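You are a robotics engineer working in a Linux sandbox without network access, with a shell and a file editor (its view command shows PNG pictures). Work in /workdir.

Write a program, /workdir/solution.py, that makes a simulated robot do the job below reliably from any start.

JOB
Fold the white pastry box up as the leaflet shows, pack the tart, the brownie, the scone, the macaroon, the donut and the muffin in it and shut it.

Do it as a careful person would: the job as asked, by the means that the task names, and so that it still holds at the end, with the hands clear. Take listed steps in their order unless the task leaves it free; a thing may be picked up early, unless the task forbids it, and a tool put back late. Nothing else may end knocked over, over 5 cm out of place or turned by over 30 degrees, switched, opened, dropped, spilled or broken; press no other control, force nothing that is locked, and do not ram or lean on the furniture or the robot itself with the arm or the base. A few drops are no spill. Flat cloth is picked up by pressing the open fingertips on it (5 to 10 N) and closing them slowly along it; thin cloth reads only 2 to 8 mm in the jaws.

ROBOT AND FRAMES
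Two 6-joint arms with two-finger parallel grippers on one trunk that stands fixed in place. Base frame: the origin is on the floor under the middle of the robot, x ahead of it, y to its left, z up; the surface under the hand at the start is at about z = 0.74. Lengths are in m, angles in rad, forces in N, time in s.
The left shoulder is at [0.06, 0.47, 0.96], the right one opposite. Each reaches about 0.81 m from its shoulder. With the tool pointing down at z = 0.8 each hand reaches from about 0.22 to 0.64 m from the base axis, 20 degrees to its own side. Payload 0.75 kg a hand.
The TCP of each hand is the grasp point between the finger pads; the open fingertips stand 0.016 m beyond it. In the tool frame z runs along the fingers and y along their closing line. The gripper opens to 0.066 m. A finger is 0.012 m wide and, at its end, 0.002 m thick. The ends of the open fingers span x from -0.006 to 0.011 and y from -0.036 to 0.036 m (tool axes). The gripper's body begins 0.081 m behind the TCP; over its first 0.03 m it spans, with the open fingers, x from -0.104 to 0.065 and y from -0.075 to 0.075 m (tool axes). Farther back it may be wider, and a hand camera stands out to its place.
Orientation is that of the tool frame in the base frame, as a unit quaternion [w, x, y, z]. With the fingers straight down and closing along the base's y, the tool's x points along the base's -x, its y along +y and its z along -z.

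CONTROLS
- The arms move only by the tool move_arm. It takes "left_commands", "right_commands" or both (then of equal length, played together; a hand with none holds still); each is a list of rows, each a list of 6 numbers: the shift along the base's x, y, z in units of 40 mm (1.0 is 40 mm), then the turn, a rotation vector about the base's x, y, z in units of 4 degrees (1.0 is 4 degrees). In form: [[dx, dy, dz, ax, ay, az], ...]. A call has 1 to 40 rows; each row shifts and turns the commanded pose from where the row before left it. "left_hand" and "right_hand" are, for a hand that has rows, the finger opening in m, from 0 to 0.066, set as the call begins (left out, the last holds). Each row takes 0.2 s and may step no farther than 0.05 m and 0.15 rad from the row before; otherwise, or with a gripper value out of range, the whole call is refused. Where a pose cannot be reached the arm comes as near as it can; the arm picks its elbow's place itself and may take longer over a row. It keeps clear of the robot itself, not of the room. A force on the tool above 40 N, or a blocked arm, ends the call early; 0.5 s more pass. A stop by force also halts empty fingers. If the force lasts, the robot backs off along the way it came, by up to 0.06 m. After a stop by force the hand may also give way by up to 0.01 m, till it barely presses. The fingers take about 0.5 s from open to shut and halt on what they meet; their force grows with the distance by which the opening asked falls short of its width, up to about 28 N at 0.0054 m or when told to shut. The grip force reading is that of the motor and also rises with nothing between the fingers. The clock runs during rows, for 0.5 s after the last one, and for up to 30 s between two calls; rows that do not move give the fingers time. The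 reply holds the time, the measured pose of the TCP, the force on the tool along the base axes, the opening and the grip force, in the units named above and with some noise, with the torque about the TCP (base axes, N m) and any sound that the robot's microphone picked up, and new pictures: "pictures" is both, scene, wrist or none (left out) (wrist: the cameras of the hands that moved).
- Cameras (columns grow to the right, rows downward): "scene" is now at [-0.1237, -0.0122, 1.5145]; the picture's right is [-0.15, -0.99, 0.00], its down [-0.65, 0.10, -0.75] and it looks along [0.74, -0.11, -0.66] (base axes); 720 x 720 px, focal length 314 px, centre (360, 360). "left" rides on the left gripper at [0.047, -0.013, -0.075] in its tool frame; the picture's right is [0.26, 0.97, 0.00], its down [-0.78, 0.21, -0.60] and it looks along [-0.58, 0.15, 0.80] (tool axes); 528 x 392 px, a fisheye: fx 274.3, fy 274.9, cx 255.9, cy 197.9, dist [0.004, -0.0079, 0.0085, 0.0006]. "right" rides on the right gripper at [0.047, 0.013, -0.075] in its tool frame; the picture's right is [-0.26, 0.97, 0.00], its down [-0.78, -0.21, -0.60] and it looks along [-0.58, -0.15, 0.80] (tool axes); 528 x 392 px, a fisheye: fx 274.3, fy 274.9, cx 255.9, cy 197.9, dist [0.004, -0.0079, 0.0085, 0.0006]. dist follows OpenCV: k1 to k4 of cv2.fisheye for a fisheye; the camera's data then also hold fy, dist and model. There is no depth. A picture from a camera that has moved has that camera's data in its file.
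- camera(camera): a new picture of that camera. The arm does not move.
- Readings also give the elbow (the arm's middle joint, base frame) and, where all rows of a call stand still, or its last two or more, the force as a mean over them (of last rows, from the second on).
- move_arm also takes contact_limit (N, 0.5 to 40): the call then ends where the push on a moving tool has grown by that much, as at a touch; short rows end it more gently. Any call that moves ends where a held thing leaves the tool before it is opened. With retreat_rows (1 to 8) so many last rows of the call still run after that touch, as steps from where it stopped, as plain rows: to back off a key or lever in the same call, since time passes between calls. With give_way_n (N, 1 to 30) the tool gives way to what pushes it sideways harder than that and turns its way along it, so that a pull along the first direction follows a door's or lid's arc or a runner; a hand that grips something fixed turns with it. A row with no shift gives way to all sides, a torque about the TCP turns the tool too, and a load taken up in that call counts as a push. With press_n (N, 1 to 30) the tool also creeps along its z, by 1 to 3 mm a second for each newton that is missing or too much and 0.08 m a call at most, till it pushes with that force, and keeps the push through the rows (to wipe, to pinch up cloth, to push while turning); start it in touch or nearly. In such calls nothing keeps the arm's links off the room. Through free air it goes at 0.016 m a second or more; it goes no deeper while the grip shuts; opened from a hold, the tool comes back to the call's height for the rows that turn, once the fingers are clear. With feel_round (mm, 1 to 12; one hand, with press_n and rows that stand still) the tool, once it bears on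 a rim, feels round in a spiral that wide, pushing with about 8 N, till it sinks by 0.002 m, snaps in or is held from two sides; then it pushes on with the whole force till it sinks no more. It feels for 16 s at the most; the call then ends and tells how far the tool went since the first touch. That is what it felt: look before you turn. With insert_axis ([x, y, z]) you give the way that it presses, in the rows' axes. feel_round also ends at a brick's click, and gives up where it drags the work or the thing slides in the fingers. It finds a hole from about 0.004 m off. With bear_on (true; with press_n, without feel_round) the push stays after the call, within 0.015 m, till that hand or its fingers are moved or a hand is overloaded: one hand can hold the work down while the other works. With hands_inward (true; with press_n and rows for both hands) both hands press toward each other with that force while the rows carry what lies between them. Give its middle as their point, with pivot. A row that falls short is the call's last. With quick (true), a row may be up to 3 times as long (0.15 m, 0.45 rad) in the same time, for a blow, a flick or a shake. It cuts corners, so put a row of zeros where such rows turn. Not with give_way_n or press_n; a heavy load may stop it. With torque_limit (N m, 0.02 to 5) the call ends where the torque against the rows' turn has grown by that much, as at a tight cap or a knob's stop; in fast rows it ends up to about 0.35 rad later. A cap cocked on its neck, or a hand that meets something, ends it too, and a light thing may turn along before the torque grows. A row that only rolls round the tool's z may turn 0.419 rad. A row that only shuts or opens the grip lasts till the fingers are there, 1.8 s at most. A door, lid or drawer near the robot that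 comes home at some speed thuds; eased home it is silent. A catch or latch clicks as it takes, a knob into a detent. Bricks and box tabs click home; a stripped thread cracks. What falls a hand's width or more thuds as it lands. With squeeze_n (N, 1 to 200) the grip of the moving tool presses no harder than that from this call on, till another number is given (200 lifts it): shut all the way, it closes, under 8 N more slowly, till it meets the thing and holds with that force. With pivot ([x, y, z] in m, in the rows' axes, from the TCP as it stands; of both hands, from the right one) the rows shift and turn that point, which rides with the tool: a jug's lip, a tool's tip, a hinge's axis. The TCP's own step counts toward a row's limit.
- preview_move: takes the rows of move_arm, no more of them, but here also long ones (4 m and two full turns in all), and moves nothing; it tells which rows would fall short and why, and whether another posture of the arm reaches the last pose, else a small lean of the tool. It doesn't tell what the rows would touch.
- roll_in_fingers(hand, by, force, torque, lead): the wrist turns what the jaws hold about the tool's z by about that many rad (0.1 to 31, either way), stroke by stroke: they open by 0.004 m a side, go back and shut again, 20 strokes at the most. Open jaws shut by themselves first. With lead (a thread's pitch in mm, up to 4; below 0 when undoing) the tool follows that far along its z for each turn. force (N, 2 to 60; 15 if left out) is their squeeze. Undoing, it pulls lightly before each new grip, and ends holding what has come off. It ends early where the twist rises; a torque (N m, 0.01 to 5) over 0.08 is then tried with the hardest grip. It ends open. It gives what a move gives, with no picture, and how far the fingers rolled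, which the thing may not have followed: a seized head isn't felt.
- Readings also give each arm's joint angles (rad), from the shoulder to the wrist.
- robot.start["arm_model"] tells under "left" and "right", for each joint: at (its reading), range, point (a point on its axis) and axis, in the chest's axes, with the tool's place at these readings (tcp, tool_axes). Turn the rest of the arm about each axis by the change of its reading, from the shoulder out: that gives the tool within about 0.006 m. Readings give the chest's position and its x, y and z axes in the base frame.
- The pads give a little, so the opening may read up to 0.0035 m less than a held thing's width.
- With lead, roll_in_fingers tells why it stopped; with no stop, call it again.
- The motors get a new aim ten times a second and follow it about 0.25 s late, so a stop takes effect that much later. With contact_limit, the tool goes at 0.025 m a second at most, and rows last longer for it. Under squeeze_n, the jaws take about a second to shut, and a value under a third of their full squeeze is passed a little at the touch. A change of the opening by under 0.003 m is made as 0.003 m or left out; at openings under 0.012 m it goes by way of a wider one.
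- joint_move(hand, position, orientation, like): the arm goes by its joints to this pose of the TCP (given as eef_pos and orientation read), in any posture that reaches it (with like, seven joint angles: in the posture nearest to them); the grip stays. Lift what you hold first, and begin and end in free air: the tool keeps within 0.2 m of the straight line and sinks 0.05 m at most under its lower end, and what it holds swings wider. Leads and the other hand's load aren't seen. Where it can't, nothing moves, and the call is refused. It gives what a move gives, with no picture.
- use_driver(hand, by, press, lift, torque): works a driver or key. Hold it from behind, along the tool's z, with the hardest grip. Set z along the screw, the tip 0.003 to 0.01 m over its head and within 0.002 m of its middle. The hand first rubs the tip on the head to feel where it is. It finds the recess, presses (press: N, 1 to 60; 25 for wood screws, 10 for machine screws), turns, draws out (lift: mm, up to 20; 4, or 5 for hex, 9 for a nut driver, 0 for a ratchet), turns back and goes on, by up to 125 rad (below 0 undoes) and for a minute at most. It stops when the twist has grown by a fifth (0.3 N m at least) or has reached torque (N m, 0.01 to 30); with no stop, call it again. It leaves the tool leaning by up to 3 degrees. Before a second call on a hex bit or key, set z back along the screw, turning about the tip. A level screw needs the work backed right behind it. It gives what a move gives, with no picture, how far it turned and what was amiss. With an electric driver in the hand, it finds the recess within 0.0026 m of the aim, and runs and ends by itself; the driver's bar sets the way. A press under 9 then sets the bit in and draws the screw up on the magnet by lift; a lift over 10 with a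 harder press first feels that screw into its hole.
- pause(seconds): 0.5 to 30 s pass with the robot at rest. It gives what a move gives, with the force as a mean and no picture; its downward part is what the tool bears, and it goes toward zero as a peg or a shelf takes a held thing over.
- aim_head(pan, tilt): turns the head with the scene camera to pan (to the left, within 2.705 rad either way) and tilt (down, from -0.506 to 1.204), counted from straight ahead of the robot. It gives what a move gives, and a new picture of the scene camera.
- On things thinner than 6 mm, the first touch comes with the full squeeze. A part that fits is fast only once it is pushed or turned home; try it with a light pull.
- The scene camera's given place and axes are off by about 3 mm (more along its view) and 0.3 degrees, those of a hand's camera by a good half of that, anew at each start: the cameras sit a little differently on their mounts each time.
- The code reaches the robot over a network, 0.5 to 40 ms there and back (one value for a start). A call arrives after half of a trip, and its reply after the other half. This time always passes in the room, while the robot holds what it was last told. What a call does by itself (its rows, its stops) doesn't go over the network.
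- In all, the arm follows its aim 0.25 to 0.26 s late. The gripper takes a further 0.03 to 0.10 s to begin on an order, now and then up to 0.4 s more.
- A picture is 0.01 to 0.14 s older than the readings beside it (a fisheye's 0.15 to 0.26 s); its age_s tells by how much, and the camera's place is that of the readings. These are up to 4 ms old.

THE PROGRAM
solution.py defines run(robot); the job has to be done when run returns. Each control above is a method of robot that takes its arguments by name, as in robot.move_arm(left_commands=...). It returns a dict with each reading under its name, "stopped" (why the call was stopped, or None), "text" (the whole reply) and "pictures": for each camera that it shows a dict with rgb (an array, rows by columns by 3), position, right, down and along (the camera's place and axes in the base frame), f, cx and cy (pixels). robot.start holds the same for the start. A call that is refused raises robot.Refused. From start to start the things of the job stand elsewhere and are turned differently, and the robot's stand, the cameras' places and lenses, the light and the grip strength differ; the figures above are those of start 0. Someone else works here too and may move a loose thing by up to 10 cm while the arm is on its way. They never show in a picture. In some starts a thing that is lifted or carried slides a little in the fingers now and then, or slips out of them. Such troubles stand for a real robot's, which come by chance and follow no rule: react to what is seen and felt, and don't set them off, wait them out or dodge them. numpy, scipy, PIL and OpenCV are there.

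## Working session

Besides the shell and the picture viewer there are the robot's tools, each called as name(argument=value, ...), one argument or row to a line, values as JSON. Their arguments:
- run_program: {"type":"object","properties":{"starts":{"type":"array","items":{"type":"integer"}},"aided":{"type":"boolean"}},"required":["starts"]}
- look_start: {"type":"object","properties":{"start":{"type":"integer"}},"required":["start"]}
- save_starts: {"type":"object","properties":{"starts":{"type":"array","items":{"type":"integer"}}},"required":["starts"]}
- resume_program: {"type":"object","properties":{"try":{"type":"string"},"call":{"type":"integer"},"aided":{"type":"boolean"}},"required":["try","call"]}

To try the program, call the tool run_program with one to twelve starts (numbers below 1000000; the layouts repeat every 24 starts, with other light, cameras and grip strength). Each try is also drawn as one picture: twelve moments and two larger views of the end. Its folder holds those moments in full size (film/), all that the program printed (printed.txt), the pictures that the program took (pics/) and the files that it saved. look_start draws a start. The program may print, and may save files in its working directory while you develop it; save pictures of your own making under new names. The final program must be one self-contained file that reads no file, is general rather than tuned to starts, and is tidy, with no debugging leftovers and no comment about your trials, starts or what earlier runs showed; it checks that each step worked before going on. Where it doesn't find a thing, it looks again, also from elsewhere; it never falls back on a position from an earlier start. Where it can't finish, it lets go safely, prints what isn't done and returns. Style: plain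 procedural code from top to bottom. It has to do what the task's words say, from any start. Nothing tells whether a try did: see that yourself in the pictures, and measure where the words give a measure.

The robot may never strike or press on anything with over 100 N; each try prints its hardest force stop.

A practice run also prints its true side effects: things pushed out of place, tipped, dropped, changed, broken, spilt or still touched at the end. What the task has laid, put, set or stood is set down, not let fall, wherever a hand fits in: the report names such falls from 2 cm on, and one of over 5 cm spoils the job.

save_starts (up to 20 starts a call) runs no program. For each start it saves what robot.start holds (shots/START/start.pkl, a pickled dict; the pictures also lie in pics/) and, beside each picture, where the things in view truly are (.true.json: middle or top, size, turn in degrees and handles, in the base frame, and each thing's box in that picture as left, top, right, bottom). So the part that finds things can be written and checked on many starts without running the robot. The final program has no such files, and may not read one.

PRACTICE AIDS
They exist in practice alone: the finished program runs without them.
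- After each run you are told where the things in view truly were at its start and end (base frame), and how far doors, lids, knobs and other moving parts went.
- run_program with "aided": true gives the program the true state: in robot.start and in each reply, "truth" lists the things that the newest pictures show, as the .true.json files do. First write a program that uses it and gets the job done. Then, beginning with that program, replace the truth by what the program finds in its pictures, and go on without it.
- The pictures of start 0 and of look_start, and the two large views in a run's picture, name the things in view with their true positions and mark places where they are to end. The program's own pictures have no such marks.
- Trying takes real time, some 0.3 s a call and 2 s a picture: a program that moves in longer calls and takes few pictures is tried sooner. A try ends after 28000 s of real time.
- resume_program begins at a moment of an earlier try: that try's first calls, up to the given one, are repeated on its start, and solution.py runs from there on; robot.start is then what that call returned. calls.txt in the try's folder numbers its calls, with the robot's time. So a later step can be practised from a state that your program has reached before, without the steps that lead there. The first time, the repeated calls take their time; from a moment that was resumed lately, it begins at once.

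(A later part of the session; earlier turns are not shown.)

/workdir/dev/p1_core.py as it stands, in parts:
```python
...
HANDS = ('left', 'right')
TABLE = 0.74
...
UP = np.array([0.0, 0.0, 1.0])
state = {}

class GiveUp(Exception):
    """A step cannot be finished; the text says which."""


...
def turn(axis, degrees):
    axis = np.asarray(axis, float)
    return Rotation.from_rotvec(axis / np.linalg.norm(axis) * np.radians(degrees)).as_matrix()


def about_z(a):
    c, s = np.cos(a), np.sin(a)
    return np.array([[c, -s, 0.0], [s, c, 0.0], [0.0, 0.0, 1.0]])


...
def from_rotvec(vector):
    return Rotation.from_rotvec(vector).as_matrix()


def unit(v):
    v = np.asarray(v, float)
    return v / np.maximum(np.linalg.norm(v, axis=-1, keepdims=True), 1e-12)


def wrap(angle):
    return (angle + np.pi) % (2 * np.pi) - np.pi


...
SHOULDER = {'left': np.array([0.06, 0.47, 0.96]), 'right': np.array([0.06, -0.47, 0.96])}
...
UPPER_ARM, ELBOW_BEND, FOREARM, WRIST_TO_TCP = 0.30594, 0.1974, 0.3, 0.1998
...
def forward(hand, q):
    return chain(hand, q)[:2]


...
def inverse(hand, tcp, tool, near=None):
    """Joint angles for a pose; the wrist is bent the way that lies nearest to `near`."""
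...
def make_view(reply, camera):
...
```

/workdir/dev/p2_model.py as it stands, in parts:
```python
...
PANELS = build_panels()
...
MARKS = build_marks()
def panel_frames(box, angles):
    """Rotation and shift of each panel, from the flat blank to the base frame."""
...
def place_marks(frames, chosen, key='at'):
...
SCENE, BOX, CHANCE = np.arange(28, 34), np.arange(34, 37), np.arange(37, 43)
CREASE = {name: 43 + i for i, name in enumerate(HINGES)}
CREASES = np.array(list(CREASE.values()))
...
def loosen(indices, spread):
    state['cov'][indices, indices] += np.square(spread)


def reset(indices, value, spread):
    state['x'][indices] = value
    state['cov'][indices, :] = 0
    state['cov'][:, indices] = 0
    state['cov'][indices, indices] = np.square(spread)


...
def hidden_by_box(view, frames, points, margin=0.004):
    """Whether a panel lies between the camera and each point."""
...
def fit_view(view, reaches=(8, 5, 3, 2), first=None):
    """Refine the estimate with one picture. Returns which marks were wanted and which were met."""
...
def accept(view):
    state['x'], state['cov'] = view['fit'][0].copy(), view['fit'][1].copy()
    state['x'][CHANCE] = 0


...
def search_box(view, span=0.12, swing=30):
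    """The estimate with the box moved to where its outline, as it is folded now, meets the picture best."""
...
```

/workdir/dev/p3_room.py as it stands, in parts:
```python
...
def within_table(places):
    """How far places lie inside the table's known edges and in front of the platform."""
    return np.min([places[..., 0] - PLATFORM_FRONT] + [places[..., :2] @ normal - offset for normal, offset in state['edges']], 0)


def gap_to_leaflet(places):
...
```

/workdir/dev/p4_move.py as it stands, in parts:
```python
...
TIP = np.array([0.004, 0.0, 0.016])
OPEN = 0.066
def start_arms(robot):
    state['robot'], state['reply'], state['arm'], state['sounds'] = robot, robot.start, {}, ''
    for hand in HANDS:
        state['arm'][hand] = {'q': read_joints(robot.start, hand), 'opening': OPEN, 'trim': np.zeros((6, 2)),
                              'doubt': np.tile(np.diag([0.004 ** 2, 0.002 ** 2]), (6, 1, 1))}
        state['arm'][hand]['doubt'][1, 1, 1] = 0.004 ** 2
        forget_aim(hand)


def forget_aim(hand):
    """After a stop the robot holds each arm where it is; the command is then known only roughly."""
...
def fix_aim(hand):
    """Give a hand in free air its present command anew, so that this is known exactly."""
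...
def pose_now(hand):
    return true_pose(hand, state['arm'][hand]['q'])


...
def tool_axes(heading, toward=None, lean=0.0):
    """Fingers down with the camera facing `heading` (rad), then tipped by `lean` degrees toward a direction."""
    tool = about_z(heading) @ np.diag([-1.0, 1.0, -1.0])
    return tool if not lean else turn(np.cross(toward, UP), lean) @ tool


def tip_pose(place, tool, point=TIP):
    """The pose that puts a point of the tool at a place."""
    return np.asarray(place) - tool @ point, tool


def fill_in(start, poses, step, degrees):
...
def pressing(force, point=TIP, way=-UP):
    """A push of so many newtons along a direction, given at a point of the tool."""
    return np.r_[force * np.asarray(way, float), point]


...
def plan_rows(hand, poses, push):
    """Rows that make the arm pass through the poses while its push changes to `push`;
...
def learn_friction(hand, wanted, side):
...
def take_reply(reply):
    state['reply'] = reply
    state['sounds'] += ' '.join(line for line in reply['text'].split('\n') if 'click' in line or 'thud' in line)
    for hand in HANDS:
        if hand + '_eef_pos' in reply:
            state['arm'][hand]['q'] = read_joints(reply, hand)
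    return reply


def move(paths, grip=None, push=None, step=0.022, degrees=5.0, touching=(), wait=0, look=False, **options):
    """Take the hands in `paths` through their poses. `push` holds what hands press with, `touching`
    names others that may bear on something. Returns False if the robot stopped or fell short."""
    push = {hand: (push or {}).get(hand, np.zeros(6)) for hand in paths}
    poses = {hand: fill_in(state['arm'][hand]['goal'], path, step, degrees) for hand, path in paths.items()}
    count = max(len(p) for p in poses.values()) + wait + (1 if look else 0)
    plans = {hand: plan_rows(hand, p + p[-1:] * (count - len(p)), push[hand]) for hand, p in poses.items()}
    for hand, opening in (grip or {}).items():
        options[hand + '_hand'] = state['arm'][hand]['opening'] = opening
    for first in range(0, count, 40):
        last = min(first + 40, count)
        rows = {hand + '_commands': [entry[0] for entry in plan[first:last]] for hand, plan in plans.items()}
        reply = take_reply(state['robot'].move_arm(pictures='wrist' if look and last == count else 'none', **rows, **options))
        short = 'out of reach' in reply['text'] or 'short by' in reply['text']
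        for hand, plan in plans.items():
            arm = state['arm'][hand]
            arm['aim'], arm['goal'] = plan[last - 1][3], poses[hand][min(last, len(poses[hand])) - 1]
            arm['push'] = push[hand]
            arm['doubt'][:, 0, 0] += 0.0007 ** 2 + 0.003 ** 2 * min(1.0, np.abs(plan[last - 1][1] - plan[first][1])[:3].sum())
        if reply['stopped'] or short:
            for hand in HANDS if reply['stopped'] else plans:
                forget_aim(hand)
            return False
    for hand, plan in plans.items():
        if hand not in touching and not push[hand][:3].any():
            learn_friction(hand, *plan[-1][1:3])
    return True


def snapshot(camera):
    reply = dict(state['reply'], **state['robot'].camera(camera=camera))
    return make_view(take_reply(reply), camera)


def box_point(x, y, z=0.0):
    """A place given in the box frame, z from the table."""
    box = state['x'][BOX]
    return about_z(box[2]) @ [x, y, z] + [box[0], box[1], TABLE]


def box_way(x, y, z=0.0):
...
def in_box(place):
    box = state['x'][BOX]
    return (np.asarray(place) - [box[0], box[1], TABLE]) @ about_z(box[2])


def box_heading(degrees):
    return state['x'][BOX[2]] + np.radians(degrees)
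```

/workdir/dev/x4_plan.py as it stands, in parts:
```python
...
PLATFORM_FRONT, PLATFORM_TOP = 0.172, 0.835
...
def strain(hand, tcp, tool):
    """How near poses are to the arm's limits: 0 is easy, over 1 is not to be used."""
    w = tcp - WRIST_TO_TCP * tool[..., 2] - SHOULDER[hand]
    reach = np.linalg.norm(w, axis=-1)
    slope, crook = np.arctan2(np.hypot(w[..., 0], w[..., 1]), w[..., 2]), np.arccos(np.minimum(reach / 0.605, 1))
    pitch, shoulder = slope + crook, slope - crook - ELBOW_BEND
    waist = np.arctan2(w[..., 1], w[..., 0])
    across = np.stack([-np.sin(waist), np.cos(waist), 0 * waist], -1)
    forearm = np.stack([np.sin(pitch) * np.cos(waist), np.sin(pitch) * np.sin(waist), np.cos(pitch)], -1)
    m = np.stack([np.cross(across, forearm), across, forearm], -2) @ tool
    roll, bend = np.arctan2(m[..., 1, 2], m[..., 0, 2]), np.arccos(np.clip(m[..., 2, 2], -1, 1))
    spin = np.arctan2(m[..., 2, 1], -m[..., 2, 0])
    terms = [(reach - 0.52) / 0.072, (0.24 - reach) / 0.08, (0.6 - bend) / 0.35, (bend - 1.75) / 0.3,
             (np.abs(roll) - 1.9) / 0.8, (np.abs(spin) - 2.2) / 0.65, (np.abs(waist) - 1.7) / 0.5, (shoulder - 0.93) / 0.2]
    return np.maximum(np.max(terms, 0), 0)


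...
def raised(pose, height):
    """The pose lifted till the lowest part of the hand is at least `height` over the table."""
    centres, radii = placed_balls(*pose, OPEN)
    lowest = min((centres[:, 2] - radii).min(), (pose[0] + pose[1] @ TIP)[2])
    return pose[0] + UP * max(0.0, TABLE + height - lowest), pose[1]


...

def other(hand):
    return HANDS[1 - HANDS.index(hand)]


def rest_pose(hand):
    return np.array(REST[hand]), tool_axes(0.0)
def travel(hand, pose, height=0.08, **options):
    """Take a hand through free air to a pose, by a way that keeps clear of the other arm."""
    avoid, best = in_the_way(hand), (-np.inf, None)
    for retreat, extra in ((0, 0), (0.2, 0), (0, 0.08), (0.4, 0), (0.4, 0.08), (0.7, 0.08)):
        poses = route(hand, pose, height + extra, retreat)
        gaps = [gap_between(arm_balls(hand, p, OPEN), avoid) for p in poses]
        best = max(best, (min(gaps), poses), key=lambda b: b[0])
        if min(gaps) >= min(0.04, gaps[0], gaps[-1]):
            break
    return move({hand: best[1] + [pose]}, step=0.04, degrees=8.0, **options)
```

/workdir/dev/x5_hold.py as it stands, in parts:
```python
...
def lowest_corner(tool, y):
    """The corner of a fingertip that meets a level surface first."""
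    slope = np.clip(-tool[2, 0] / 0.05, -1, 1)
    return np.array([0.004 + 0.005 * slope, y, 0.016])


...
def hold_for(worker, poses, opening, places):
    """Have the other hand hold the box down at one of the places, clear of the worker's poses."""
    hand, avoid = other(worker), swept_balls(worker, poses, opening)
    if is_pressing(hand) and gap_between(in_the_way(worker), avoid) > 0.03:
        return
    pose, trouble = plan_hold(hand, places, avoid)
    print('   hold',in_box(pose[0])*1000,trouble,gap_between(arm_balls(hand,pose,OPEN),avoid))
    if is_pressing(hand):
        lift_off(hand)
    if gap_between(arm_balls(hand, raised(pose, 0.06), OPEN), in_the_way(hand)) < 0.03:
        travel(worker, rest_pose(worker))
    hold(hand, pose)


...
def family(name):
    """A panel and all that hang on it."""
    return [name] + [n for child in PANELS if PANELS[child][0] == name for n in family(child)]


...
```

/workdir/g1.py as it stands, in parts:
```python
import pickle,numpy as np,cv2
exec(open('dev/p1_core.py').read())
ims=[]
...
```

```bash
cd /workdir && python - <<'E'
s=open('dev/p1_core.py').read()
s=s.replace('''class GiveUp(Exception):
    """A step cannot be finished; the text says which."""
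''','''class Mishap(Exception):
    """A step went wrong and may be tried again."""


class GiveUp(Exception):
    """A step cannot be finished; the text says which."""
''')
s=s.replace("""    axis = np.asarray(axis, float)
    return Rotation.from_rotvec(axis / np.linalg.norm(axis) * np.radians(degrees)).as_matrix()
""","""    return cv2.Rodrigues(unit(axis) * np.radians(degrees))[0]
""")
s=s.replace("""def wrap(angle):""","""def other(hand):
    return HANDS[1 - HANDS.index(hand)]


def wrap(angle):""")
open('dev/p1_core.py','w').write(s)
s=open('dev/p4_move.py').read()
a=s.index('def move(paths'); b=s.index('def snapshot')
s=s[:a]+'''def move(paths, grip=None, push=None, step=0.022, degrees=5.0, touching=(), wait=0, look=False, **options):
    """Take the hands in `paths` through their poses. `push` holds what hands press with, `touching`
    names others that may bear on something."""
    push = {hand: (push or {}).get(hand, np.zeros(6)) for hand in paths}
    poses = {hand: fill_in(state['arm'][hand]['goal'], path, step, degrees) for hand, path in paths.items()}
    count = max(len(p) for p in poses.values()) + wait + (1 if look else 0)
    poses = {hand: p + p[-1:] * (count - len(p)) for hand, p in poses.items()}
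    plans = {hand: plan_rows(hand, p, push[hand]) for hand, p in poses.items()}
    for hand, opening in (grip or {}).items():
        options[hand + '_hand'] = state['arm'][hand]['opening'] = opening
    for first in range(0, count, 40):
        last = min(first + 40, count)
        rows = {hand + '_commands': [entry[0] for entry in plan[first:last]] for hand, plan in plans.items()}
        reply = take_reply(state['robot'].move_arm(pictures='wrist' if look and last == count else 'none', **rows, **options))
        for hand, plan in plans.items():
            arm = state['arm'][hand]
            arm['aim'], arm['goal'], arm['push'] = plan[last - 1][3], poses[hand][last - 1], push[hand]
            arm['doubt'][:, 0, 0] += 0.0007 ** 2 + 0.003 ** 2 * min(1.0, np.abs(plan[last - 1][1] - plan[first][1])[:3].sum())
        if reply['stopped']:
            take_stop(paths)
            rest = {hand: p[min(range(first, last), key=lambda k: distance_to(hand, p[k])):] for hand, p in poses.items()}
            return move(rest, None, push, step, degrees, touching, 0, look, **options)
        if 'out of reach' in reply['text']:
            for hand in paths:
                forget_aim(hand)
            raise Mishap('a pose was out of reach')
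    for hand, plan in plans.items():
        if hand not in touching and not push[hand][:3].any():
            learn_friction(hand, *plan[-1][1:3])


def distance_to(hand, pose):
    tcp, tool = pose_now(hand)
    return np.linalg.norm(tcp - pose[0]) + 0.05 * np.linalg.norm(tool - pose[1])


def take_stop(moved):
    """Card that leaves the jaws stops the robot and does no harm: a hand that held the box down presses again.
    Any other stop is a mishap."""
    before = {hand: dict(state['arm'][hand]) for hand in HANDS}
    for hand in HANDS:
        forget_aim(hand)
    if 'left the tool' not in state['reply']['stopped']:
        raise Mishap(state['reply']['stopped'])
    for hand in HANDS:
        if hand not in moved and before[hand]['push'][:3].any():
            move({hand: [before[hand]['goal']]}, push={hand: before[hand]['push']}, step=0.004, wait=2)


def shift_aim(hand, shifts, **options):
    """Plain rows: the command shifts by these vectors, with nothing added for sag or friction."""
    rows = [np.round(np.r_[np.asarray(shift) / 0.04, 0, 0, 0], 3).tolist() for shift in shifts]
    arm = state['arm'][hand]
    reply = take_reply(state['robot'].move_arm(**{hand + '_commands': rows}, **options))
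    arm['aim'], arm['goal'] = (arm['aim'][0] + np.sum(rows, 0)[:3] * 0.04, arm['aim'][1]), pose_now(hand)
    arm['opening'] = options.get(hand + '_hand', arm['opening'])
    if reply['stopped']:
        take_stop([hand])


def set_jaws(hand, opening, squeeze=200, rows=3):
    shift_aim(hand, np.zeros((rows, 3)), squeeze_n=squeeze, **{hand + '_hand': opening})


def jaws(hand):
    return state['reply'][hand + '_grip_width'], state['reply'][hand + '_finger_force']


def is_pressing(hand):
    return bool(state['arm'][hand]['push'][:3].any())


'''+s[b:]
s=s.replace("""    state['sounds'] += ' '.join(line for line in reply['text'].split('\\n') if 'click' in line or 'thud' in line)
""","""    state['clicks'] += reply['text'].count('click')
""").replace("state['robot'], state['reply'], state['arm'], state['sounds'] = robot, robot.start, {}, ''","state['robot'], state['reply'], state['arm'], state['clicks'] = robot, robot.start, {}, 0")
s=s.replace("'opening': OPEN, 'trim'","'opening': OPEN, 'holds': None, 'trim'")
open('dev/p4_move.py','w').write(s)
E
cat > dev/p5_plan.py <<'E'
# ---------------------------------------------------------------- reach and clearance

REST = {'left': (0.27, 0.43, 1.03), 'right': (0.27, -0.43, 1.03)}


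def posture(hand, tcp, tool):
    """For many poses at once: the wrist's reach, the waist's and the shoulder's angle, and the forearm's axes as rows."""
    w = tcp - WRIST_TO_TCP * tool[..., 2] - SHOULDER[hand]
    reach, waist = np.linalg.norm(w, axis=-1), np.arctan2(w[..., 1], w[..., 0])
    slope, crook = np.arctan2(np.hypot(w[..., 0], w[..., 1]), w[..., 2]), np.arccos(np.minimum(reach / 0.605, 1))
    c, s, up, out = np.cos(waist), np.sin(waist), np.cos(slope + crook), np.sin(slope + crook)
    axes = np.stack([up * c, up * s, -out, -s, c, 0 * s, out * c, out * s, up], -1)
    return reach, waist, slope - crook - ELBOW_BEND, axes.reshape(*reach.shape, 3, 3)


def strain(hand, tcp, tool):
    """How near poses are to the arm's limits: 0 is easy, over 1 is not to be used."""
    reach, waist, shoulder, forearm = posture(hand, tcp, tool)
    m = forearm @ tool
    roll, bend = np.arctan2(m[..., 1, 2], m[..., 0, 2]), np.arccos(np.clip(m[..., 2, 2], -1, 1))
    spin = np.arctan2(m[..., 2, 1], -m[..., 2, 0])
    terms = [(reach - 0.52) / 0.072, (0.24 - reach) / 0.08, (0.6 - bend) / 0.35, (bend - 1.75) / 0.3,
             (np.abs(roll) - 1.9) / 0.8, (np.abs(spin) - 2.2) / 0.65, (np.abs(waist) - 1.7) / 0.5, (shoulder - 0.93) / 0.2]
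    return np.maximum(np.max(terms, 0), 0)


def arm_balls(hand, tcp, tool, opening):
    """Centres and radii of balls that cover the fingers (the first eight, from the tips up), the hand and the forearm."""
    balls = [(x, s * (opening / 2 + y), z, r) for x, y, z, r in
             ((0.003, 0.003, 0.006, 0.007), (0.001, 0.007, -0.009, 0.012), (-0.001, 0.011, -0.03, 0.017),
              (-0.003, 0.016, -0.058, 0.027)) for s in (1, -1)]
    balls += [(0.0, y, -0.097, 0.025) for y in (-0.058, -0.029, 0.0, 0.029, 0.058)]
    balls += [(-0.05, 0.0, -0.115, 0.028), (-0.08, 0.0, -0.108, 0.031), (0.04, 0.0, -0.097, 0.026)]
    balls = np.array(balls + [(0.0, 0.0, z, 0.042) for z in (-0.135, -0.17, -WRIST_TO_TCP)])
    centres = tcp[..., None, :] + balls[:, :3] @ np.swapaxes(tool, -1, -2)
    forearm = centres[..., -1:, :] - np.linspace(0.06, FOREARM, 5)[:, None] * posture(hand, tcp, tool)[3][..., 2:, :]
    return np.concatenate([centres, forearm], -2), np.r_[balls[:, 3], np.full(5, 0.045)]


def stacked(poses):
    return np.array([pose[0] for pose in poses]), np.array([pose[1] for pose in poses])


def swept_balls(hand, poses, opening):
    centres, radii = arm_balls(hand, *stacked(poses), opening)
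    return centres.reshape(-1, 3), np.tile(radii, len(poses))


def standing_arm(hand):
    return arm_balls(hand, *state['arm'][hand]['goal'], state['arm'][hand]['opening'])


def gaps_to_each(balls, things):
    """The clearance of sets of balls from each of some other balls."""
    squares = (balls[0] ** 2).sum(-1)[..., None] + (things[0] ** 2).sum(-1) - 2 * balls[0] @ things[0].T
    return (np.sqrt(np.maximum(squares, 0)) - balls[1][:, None] - things[1]).min(-2)


def gap_between(balls, things):
    return gaps_to_each(balls, things).min(-1, initial=1.0)


def gap_to_room(balls):
    """Clearance of a hand's body from the table, and of the whole arm from the platform and the leaflet."""
    centres, radii = balls
    table = (centres[..., 6:, 2] - radii[6:] - TABLE).min(-1)
    platform = np.linalg.norm(np.maximum(centres[..., [0, 2]] - [PLATFORM_FRONT, PLATFORM_TOP], 0), axis=-1)
    return np.minimum(table, (np.minimum(platform, gap_to_leaflet(centres) - 0.006) - radii).min(-1))


def card_points():
    """Points on the edges of all the panels and on the face of the lid, as the box stands now."""
    frames = panel_frames(state['x'][BOX], state['x'][CREASES])
    face = np.array([(x, y, 0.0) for x in (-0.06, -0.02, 0.02, 0.06) for y in (0.2, 0.24, 0.28, 0.32)])
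    return np.vstack([place_marks(frames, np.arange(0, len(MARKS['panel']), 3)), face @ frames['lid'][0].T + frames['lid'][1]])


def standing_card():
    points = card_points()
    points = points[points[:, 2] > TABLE + 0.02]
    return points, np.zeros(len(points))


def pastry_balls(places):
    centres = np.reshape(places, (-1, 3)) * [1, 1, 0] + (TABLE + 0.006) * UP
    return centres, np.full(len(centres), PASTRY_RADIUS)


def loose_pastries():
    return pastry_balls([pastry['at'] for pastry in state['loose']])


def packed_pastries():
    return pastry_balls([box_point(*slot) for slot in state['packed']])


def joined(*sets):
    return np.vstack([balls[0] for balls in sets]), np.concatenate([balls[1] for balls in sets])


# ---------------------------------------------------------------- needs
# A need lists the ways in which a hand could do a step: for each option a few telling poses,
# kept in the box frame so that they can be judged for other places of the box too.

def need(hand, options, poses_of, dislike, opening=OPEN, keep_off=None):
    options = list(options)
    tcp, tool = stacked([stacked(poses_of(*option)) for option in options])
    crowding = np.zeros(len(options))
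    if keep_off is not None:
        crowding = (0.016 - gap_between(arm_balls(hand, tcp, tool, opening), keep_off).min(1)) / 0.016
    return {'hand': hand, 'options': options, 'tcp': in_box(tcp), 'tool': about_z(-state['x'][BOX[2]]) @ tool,
            'dislike': np.array([dislike(*option) for option in options]), 'crowding': crowding, 'opening': opening}


def need_poses(wanted, box):
    spin = about_z(box[2])
    return wanted['tcp'] @ spin.T + [box[0], box[1], TABLE], spin @ wanted['tool']


def troubles(wanted, box, avoid=None):
    """For each option how near it comes to the limits (over 1 is too near), and which pastries are in its way."""
    tcp, tool = need_poses(wanted, box)
    balls = arm_balls(wanted['hand'], tcp, tool, wanted['opening'])
    tips = balls[0][..., :2, :]
    overhang = np.where(tips[..., 2] < TABLE + 0.014, (0.022 - within_table(tips)) / 0.012, 0).max(-1)
    terms = [strain(wanted['hand'], tcp, tool), (0.025 - gap_to_room(balls)) / 0.02, overhang]
    if avoid is not None:
        terms.append((0.05 - gap_between(balls, avoid)) / 0.035)
    return np.maximum(np.max(terms, (0, 2)), wanted['crowding']), gaps_to_each(balls, loose_pastries()).min(1) < 0.008


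def cost_of(trouble, limit):
    return np.minimum(trouble, 2.0) ** 2 + 6 * (trouble > limit)


def weigh(wanted, box, avoid=None, limit=1.0):
    """The best option's number, cost and trouble, and the pastries in its way."""
    trouble, blocked = troubles(wanted, box, avoid)
    cost = cost_of(trouble, limit) + wanted['dislike']
    best = (cost + blocked.sum(1)).argmin()
    return best, cost[best], trouble[best], blocked[best]


def choose(wanted, avoid=None):
    """The best option as the box lies now, or None if none will do."""
    best, _, trouble, blocked = weigh(wanted, state['x'][BOX], avoid)
    return wanted['options'][best] if trouble <= 1 and not blocked.any() else None


# ---------------------------------------------------------------- ways through free air

def raised(pose, height):
    """The pose lifted till the lowest part of the hand is at least `height` over the table."""
    centres, radii = arm_balls('left', *pose, OPEN)
    lowest = min((centres[:19, 2] - radii[:19]).min(), (pose[0] + pose[1] @ TIP)[2])
    return pose[0] + UP * max(0.0, TABLE + height - lowest), pose[1]


def route(hand, pose, height, retreat):
    """Poses that lead up, across by the joints over all that stands in the way, and to just over the given pose.
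    On the way across, the waist swings outward by `retreat`."""
    start = raised(state['arm'][hand]['goal'], height)
    first, last = inverse(hand, *start, state['arm'][hand]['q']), inverse(hand, *raised(pose, height))
    count = int((np.abs(last - first).max() + 2 * retreat) / 0.1) + 1
    outward = np.array([retreat if hand == 'left' else -retreat, 0, 0, 0, 0, 0])
    steps = [first + (last - first) * t + outward * min(1, 4 * t, 4 - 4 * t) for t in np.linspace(0, 1, count + 1)]
    tcp, tool = stacked([raised(forward(hand, q), height) for q in steps])
    lifts = np.arange(0, 0.25, 0.015)
    balls = arm_balls(hand, tcp[:, None] + lifts[:, None] * UP, np.repeat(tool[:, None], len(lifts), 1), OPEN)
    gaps = np.minimum(gap_to_room(balls), gap_between(balls, standing_card()))
    lift = np.pad(lifts[np.minimum(gaps, 0.018).argmax(1)], 1)
    return list(zip(tcp + np.max([lift[:-2], lift[1:-1], lift[2:]], 0)[:, None] * UP, tool))


def rest_pose(hand):
    return np.array(REST[hand]), tool_axes(0.0)


def is_idle(hand):
    return not is_pressing(hand) and not state['arm'][hand]['holds']


def travel(hand, pose, height=0.07, **options):
    """Take a hand through free air to a pose, by a way that keeps clear of the other arm."""
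    if not state['arm'][hand]['exact']:
        move({hand: [raised(state['arm'][hand]['goal'], height)]})
        fix_aim(hand)
    avoid, best = standing_arm(other(hand)), (-np.inf, None)
    for retreat, extra in ((0, 0), (0.2, 0), (0, 0.08), (0.4, 0), (0.4, 0.08), (0.7, 0.08)):
        poses = route(hand, pose, height + extra, retreat)
        gaps = gap_between(arm_balls(hand, *stacked(poses), OPEN), avoid)
        best = max(best, (gaps.min(), poses), key=lambda b: b[0])
        if gaps.min() >= min(0.04, gaps[0], gaps[-1]):
            break
    move({hand: best[1] + [pose]}, step=0.04, degrees=8.0, **options)


def rest(hand):
    if is_pressing(hand):
        lift_off(hand)
    if np.linalg.norm(state['arm'][hand]['goal'][0] - REST[hand]) > 0.02:
        travel(hand, rest_pose(hand))


def make_way(hand, pose):
    """Send the other hand to its rest if it has nothing to do and stands near this pose."""
    if is_idle(other(hand)) and gap_between(arm_balls(hand, *pose, OPEN), standing_arm(other(hand))) < 0.15:
        rest(other(hand))


def lift_off(hand, height=0.03):
    tcp, tool = state['arm'][hand]['goal']
    move({hand: [(tcp + 0.004 * UP, tool)]}, step=0.002, touching=(hand,))
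    move({hand: [(tcp + height * UP, tool)]})


def draw_back(hand, distance, **options):
    tcp, tool = state['arm'][hand]['goal']
    move({hand: [(tcp - distance * tool[:, 2], tool)]}, step=0.012, **options)


E
cat > dev/p6_hold.py <<'E'
# ---------------------------------------------------------------- keeping the box in sight

def set_creases(degrees, spread=0.07):
    for name, angle in degrees.items():
        reset([CREASE[name]], np.radians(angle), spread)


def crease_angle(name):
    return np.degrees(state['x'][CREASE[name]])


def look_over(moved=0.01):
    """Fit the box to a new picture of the scene camera, searching widely if it is not where it was."""
    view = snapshot('scene')
    loosen(BOX, [moved, moved, 4 * moved])
    count, share = fit_view(view, (8, 5, 3, 2, 2))
    if share < 0.7:
        near = view['fit']
        loosen(BOX, [0.1, 0.1, 0.4])
        found, wide = fit_view(view, (5, 3, 2, 2), search_box(view))
        view['fit'] = view['fit'] if wide > share + 0.1 and found > count else near
    accept(view)
    return view


def look_close(hand):
    """Fit the box to the picture that came with the hand's last move, after a look from above."""
    view, before = make_view(state['reply'], hand), state['x'][BOX].copy()
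    look_over()
    loosen(BOX, [0.004, 0.004, 0.016])
    count, share = fit_view(view, (16, 10, 6, 4, 3, 2))
    if count >= 15 and share > 0.4:
        accept(view)
    if np.abs((state['x'][BOX] - before) / [0.025, 0.025, 0.2]).max() > 1:
        raise Mishap('the box has been moved')


def approach(hand, pose, opening, **options):
    """Travel to a pose beside the work and look from there."""
    make_way(hand, pose)
    travel(hand, pose, grip={hand: opening}, squeeze_n=200, look=True, **options)
    look_close(hand)


def family(name):
    """A panel and all that hang on it."""
    return [name] + [n for child in PANELS if PANELS[child][0] == name for n in family(child)]


def judge(hand, candidates):
    """Which of some sets of crease angles the hand's last picture bears out; returns its number."""
    view, best = make_view(state['reply'], hand), (-np.inf, None, None)
    mine = np.isin(MARKS['panel'], [panel for name in candidates[0] for panel in family(name)])
    look_over()
    loosen(BOX, [0.004, 0.004, 0.016])
    for number, degrees in enumerate(candidates):
        set_creases(degrees, 0.1)
        count = fit_view(view, (12, 8, 5, 3, 2))[0]
        best = max(best, (count + 2 * (view['met'] & mine).sum() - (view['wanted'] & mine).sum(), number, view['fit']),
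                   key=lambda b: b[0])
    accept({'fit': best[2]})
    return best[1]


# ---------------------------------------------------------------- holding and sliding the box

FRONT_HOLDS = [(x, -0.182) for x in (0, 0.03, -0.03, 0.06, -0.06)]
FLOOR_HOLDS = [(x, y) for y in (0.02, 0.045, 0.07) for x in (0, 0.025, -0.025)]
DRAG_HOLDS = [(0, y) for y in (0, 0.03, -0.03, 0.06, -0.06)]


def lowest_corner(tool, y):
    """The corner of a fingertip that meets a level surface first."""
    slope = np.clip(-tool[2, 0] / 0.05, -1, 1)
    return np.array([0.004 + 0.005 * slope, y, 0.016])


def outward_heading(hand, place):
    return np.arctan2(place[1] - SHOULDER[hand][1], place[0] - SHOULDER[hand][0])


def hold_pose(place, heading, lean):
    """Both open fingertips stand on a place, given in the box frame."""
    tool = tool_axes(box_heading(heading), about_z(box_heading(heading))[:, 0], lean)
    return tip_pose(box_point(*place), tool, lowest_corner(tool, 0.0))


def hold_need(hand, places, poses_of=lambda pose: [pose]):
    def dislike(place, heading, lean):
        swing = wrap(box_heading(heading) - outward_heading(hand, box_point(*place)))
        return 0.03 * places.index(place) + 0.3 * swing ** 2 + ((lean - 38) / 70) ** 2

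    headings = range(-135, 16, 15) if hand == 'left' else range(0, 121, 15)
    return need(hand, product(places, headings, (5, 15, 24, 32, 39, 46)), lambda *o: poses_of(hold_pose(*o)), dislike,
                OPEN, joined(standing_card(), packed_pastries()))


def hold(hand, pose, force=18):
    make_way(hand, pose)
    travel(hand, (pose[0] + 0.012 * UP, pose[1]), grip={hand: OPEN}, squeeze_n=200)
    move({hand: [pose]}, push={hand: pressing(force, lowest_corner(pose[1], 0.0))}, step=0.004, wait=1)


def hold_for(worker, poses, opening, places):
    """Have the other hand hold the box down at one of the places, clear of the worker's poses."""
    hand, avoid = other(worker), swept_balls(worker, poses, opening)
    if is_pressing(hand):
        if state['held at'] in places and gap_between(standing_arm(hand), avoid) > 0.025:
            return
        lift_off(hand)
    wanted = hold_need(hand, places)
    best, _, trouble, _ = weigh(wanted, state['x'][BOX], avoid)
    if trouble > 1.2:
        raise Mishap('the other hand finds no place to hold the box')
    pose, state['held at'] = hold_pose(*wanted['options'][best]), wanted['options'][best][0]
    if is_pressing(worker):
        lift_off(worker)
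    if gap_between(arm_balls(hand, *raised(pose, 0.06), OPEN), standing_arm(worker)) < 0.03:
        rest(worker)
    hold(hand, pose)


def carried_along(pose, change):
    """Where a pose goes when the box shifts and turns by `change`."""
    middle, swing = box_point(0, 0), about_z(change[2])
    return swing @ (pose[0] - middle) + middle + [change[0], change[1], 0], swing @ pose[1]


def drag_box(target):
    """Slide the box to a new pose under two fingertips, leg by leg."""
    for _ in range(5):
        change = np.r_[target[:2] - state['x'][BOX[:2]], wrap(target[2] - state['x'][BOX[2]])]
        if np.abs(change / [0.007, 0.009, 0.035]).max() < 1:
            return
        change *= min(1.0, 0.6 / max(abs(change[2]), 1e-6))
        for hand in HANDS:
            option = choose(hold_need(hand, DRAG_HOLDS, lambda pose: [pose, carried_along(pose, change)]))
            if option is not None:
                break
        else:
            raise Mishap('no hand can slide the box')
        pose = hold_pose(*option)
        poses = [carried_along(pose, share * change) for share in np.linspace(0.1, 1, 10)]
        rest(other(hand))
        hold(hand, pose, 10)
        move({hand: poses}, push={hand: pressing(10, lowest_corner(pose[1], 0.0), 0.3 * unit(poses[-1][0] - pose[0]) - UP)},
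             step=0.01, degrees=3)
        state['x'][BOX] += change
        lift_off(hand, 0.07)
        look_over()


# ---------------------------------------------------------------- making room for a step

def moved_points(points, boxes):
    """Points given in the box frame, for each of many poses of the box."""
    c, s = np.cos(boxes[..., 2:]), np.sin(boxes[..., 2:])
    x, y = boxes[..., :1] + c * points[:, 0] - s * points[:, 1], boxes[..., 1:2] + s * points[:, 0] + c * points[:, 1]
    return np.stack([x, y, 0 * x + points[:, 2] + TABLE], -1)


def box_clearance(boxes, lifts_lid):
    """How well the box keeps on the table and off the leaflet and the platform at these poses; under 0 will not do."""
    card = in_box(card_points())[::2]
    placed = moved_points(card, boxes)
    floor = moved_points(np.array([(*corner, 0.0) for corner in PANELS['floor'][3]]), boxes)
    platform = np.where(lifts_lid | (card[:, 2] > 0.02), placed[..., 0] - PLATFORM_FRONT - 0.008, 1.0)
    return np.minimum(within_table(floor).min(-1) - 0.004, np.minimum(gap_to_leaflet(placed) - 0.014, platform).min(-1))


def lies_on_card(place):
    frames = panel_frames(state['x'][BOX], state['x'][CREASES])
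    return hidden_by_box({'pos': place - 0.1 * UP}, frames, place[None], 0.0)[0]


def swept_pastries(paths):
    """Which loose pastries the card would push on each of these paths, or bears already."""
    card = in_box(card_points())
    card, centres = card[card[:, 2] < 0.04][::2], loose_pastries()[0]
    gaps = np.zeros(paths.shape[:2] + (len(centres),))
    for k in range(paths.shape[1]):
        gaps[:, k] = np.linalg.norm(moved_points(card, paths[:, k])[:, :, None, :2] - centres[:, :2], axis=-1).min(1) - PASTRY_RADIUS
    pushed = (gaps[:, 1:-1].min(1) < np.minimum(0.004, gaps[:, 0] - 0.003)) | (gaps[:, -1] < 0.008)
    return pushed | np.array([lies_on_card(centre) for centre in centres], bool)


def best_place(needs, lifts_lid):
    """The way to the pose of the box that suits these needs best, and the pastries that are in the way there."""
    now = state['x'][BOX].copy()
    grid = np.meshgrid(np.arange(0.28, 0.53, 0.0125), np.arange(-0.02, 0.33, 0.02), np.radians(np.arange(-12, 49, 5)))
    boxes = np.vstack([now, np.stack(grid, -1).reshape(-1, 3)])
    boxes = boxes[box_clearance(boxes, lifts_lid) >= 0]
    paths = now + np.linspace(0, 1, 6)[:, None] * (boxes - now)[:, None]
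    paths = paths[box_clearance(paths[:, 1:-1], False).min(1) > min(0.0, box_clearance(now, False)) - 0.012]
    if not len(paths):
        raise Mishap('there is no room for the box')
    swept, way = swept_pastries(paths), np.linalg.norm((paths[:, -1] - now) * [1, 1, 0.1], axis=1)
    toll = 0.4 * (way > 0) + 1.5 * way
    bound = toll + 1.2 * swept.sum(1)
    for wanted in needs:
        for k, box in enumerate(paths[:, -1]):
            if bound[k] < 18:
                trouble = np.maximum(strain(wanted['hand'], *need_poses(wanted, box)).max(1), wanted['crowding'])
                bound[k] += (cost_of(trouble, 0.88) + wanted['dislike']).min()
    best = (np.inf, None, None)
    for k in np.argsort(bound):
        if bound[k] >= best[0]:
            break
        weighed = [weigh(wanted, paths[k, -1], limit=0.88) for wanted in needs]
        blocked = np.any([swept[k]] + [entry[3] for entry in weighed], 0)
        best = min(best, (toll[k] + 1.2 * blocked.sum() + sum(entry[1] for entry in weighed), k, blocked), key=lambda b: b[0])
    return paths[best[1]], best[2]


def make_room(needs, lifts_lid=False):
    """Slide the box to where the hands can meet these needs; pastries in the way are set aside first."""
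    let_go()
    for _ in range(9):
        find_pastries()
        path, blocked = best_place(needs, lifts_lid)
        if not blocked.any():
            return drag_box(path[-1])
        zone = [moved_points(in_box(card_points())[::2], path).reshape(-1, 3)]
        for wanted in needs:
            tcp, tool = (part[weigh(wanted, path[-1], limit=0.88)[0]] for part in need_poses(wanted, path[-1]))
            zone.append(arm_balls(wanted['hand'], tcp, tool, wanted['opening'])[0].reshape(-1, 3))
        zone = np.vstack(zone)
        set_aside([pastry for pastry, in_way in zip(state['loose'], blocked) if in_way], zone[zone[:, 2] < TABLE + 0.06])
    raise Mishap('pastries stay in the way')


def settle(*needs, lifts_lid=False):
    """The best option for the first need; room is made first if one of the needs cannot be met as things lie."""
    if any(choose(wanted) is None for wanted in needs) or box_clearance(state['x'][BOX], lifts_lid) < -0.008:
        make_room(needs, lifts_lid)
    option = choose(needs[0])
    if option is None:
        raise Mishap('the hands cannot reach the work')
    return option


E
```

```text
(no output)
```

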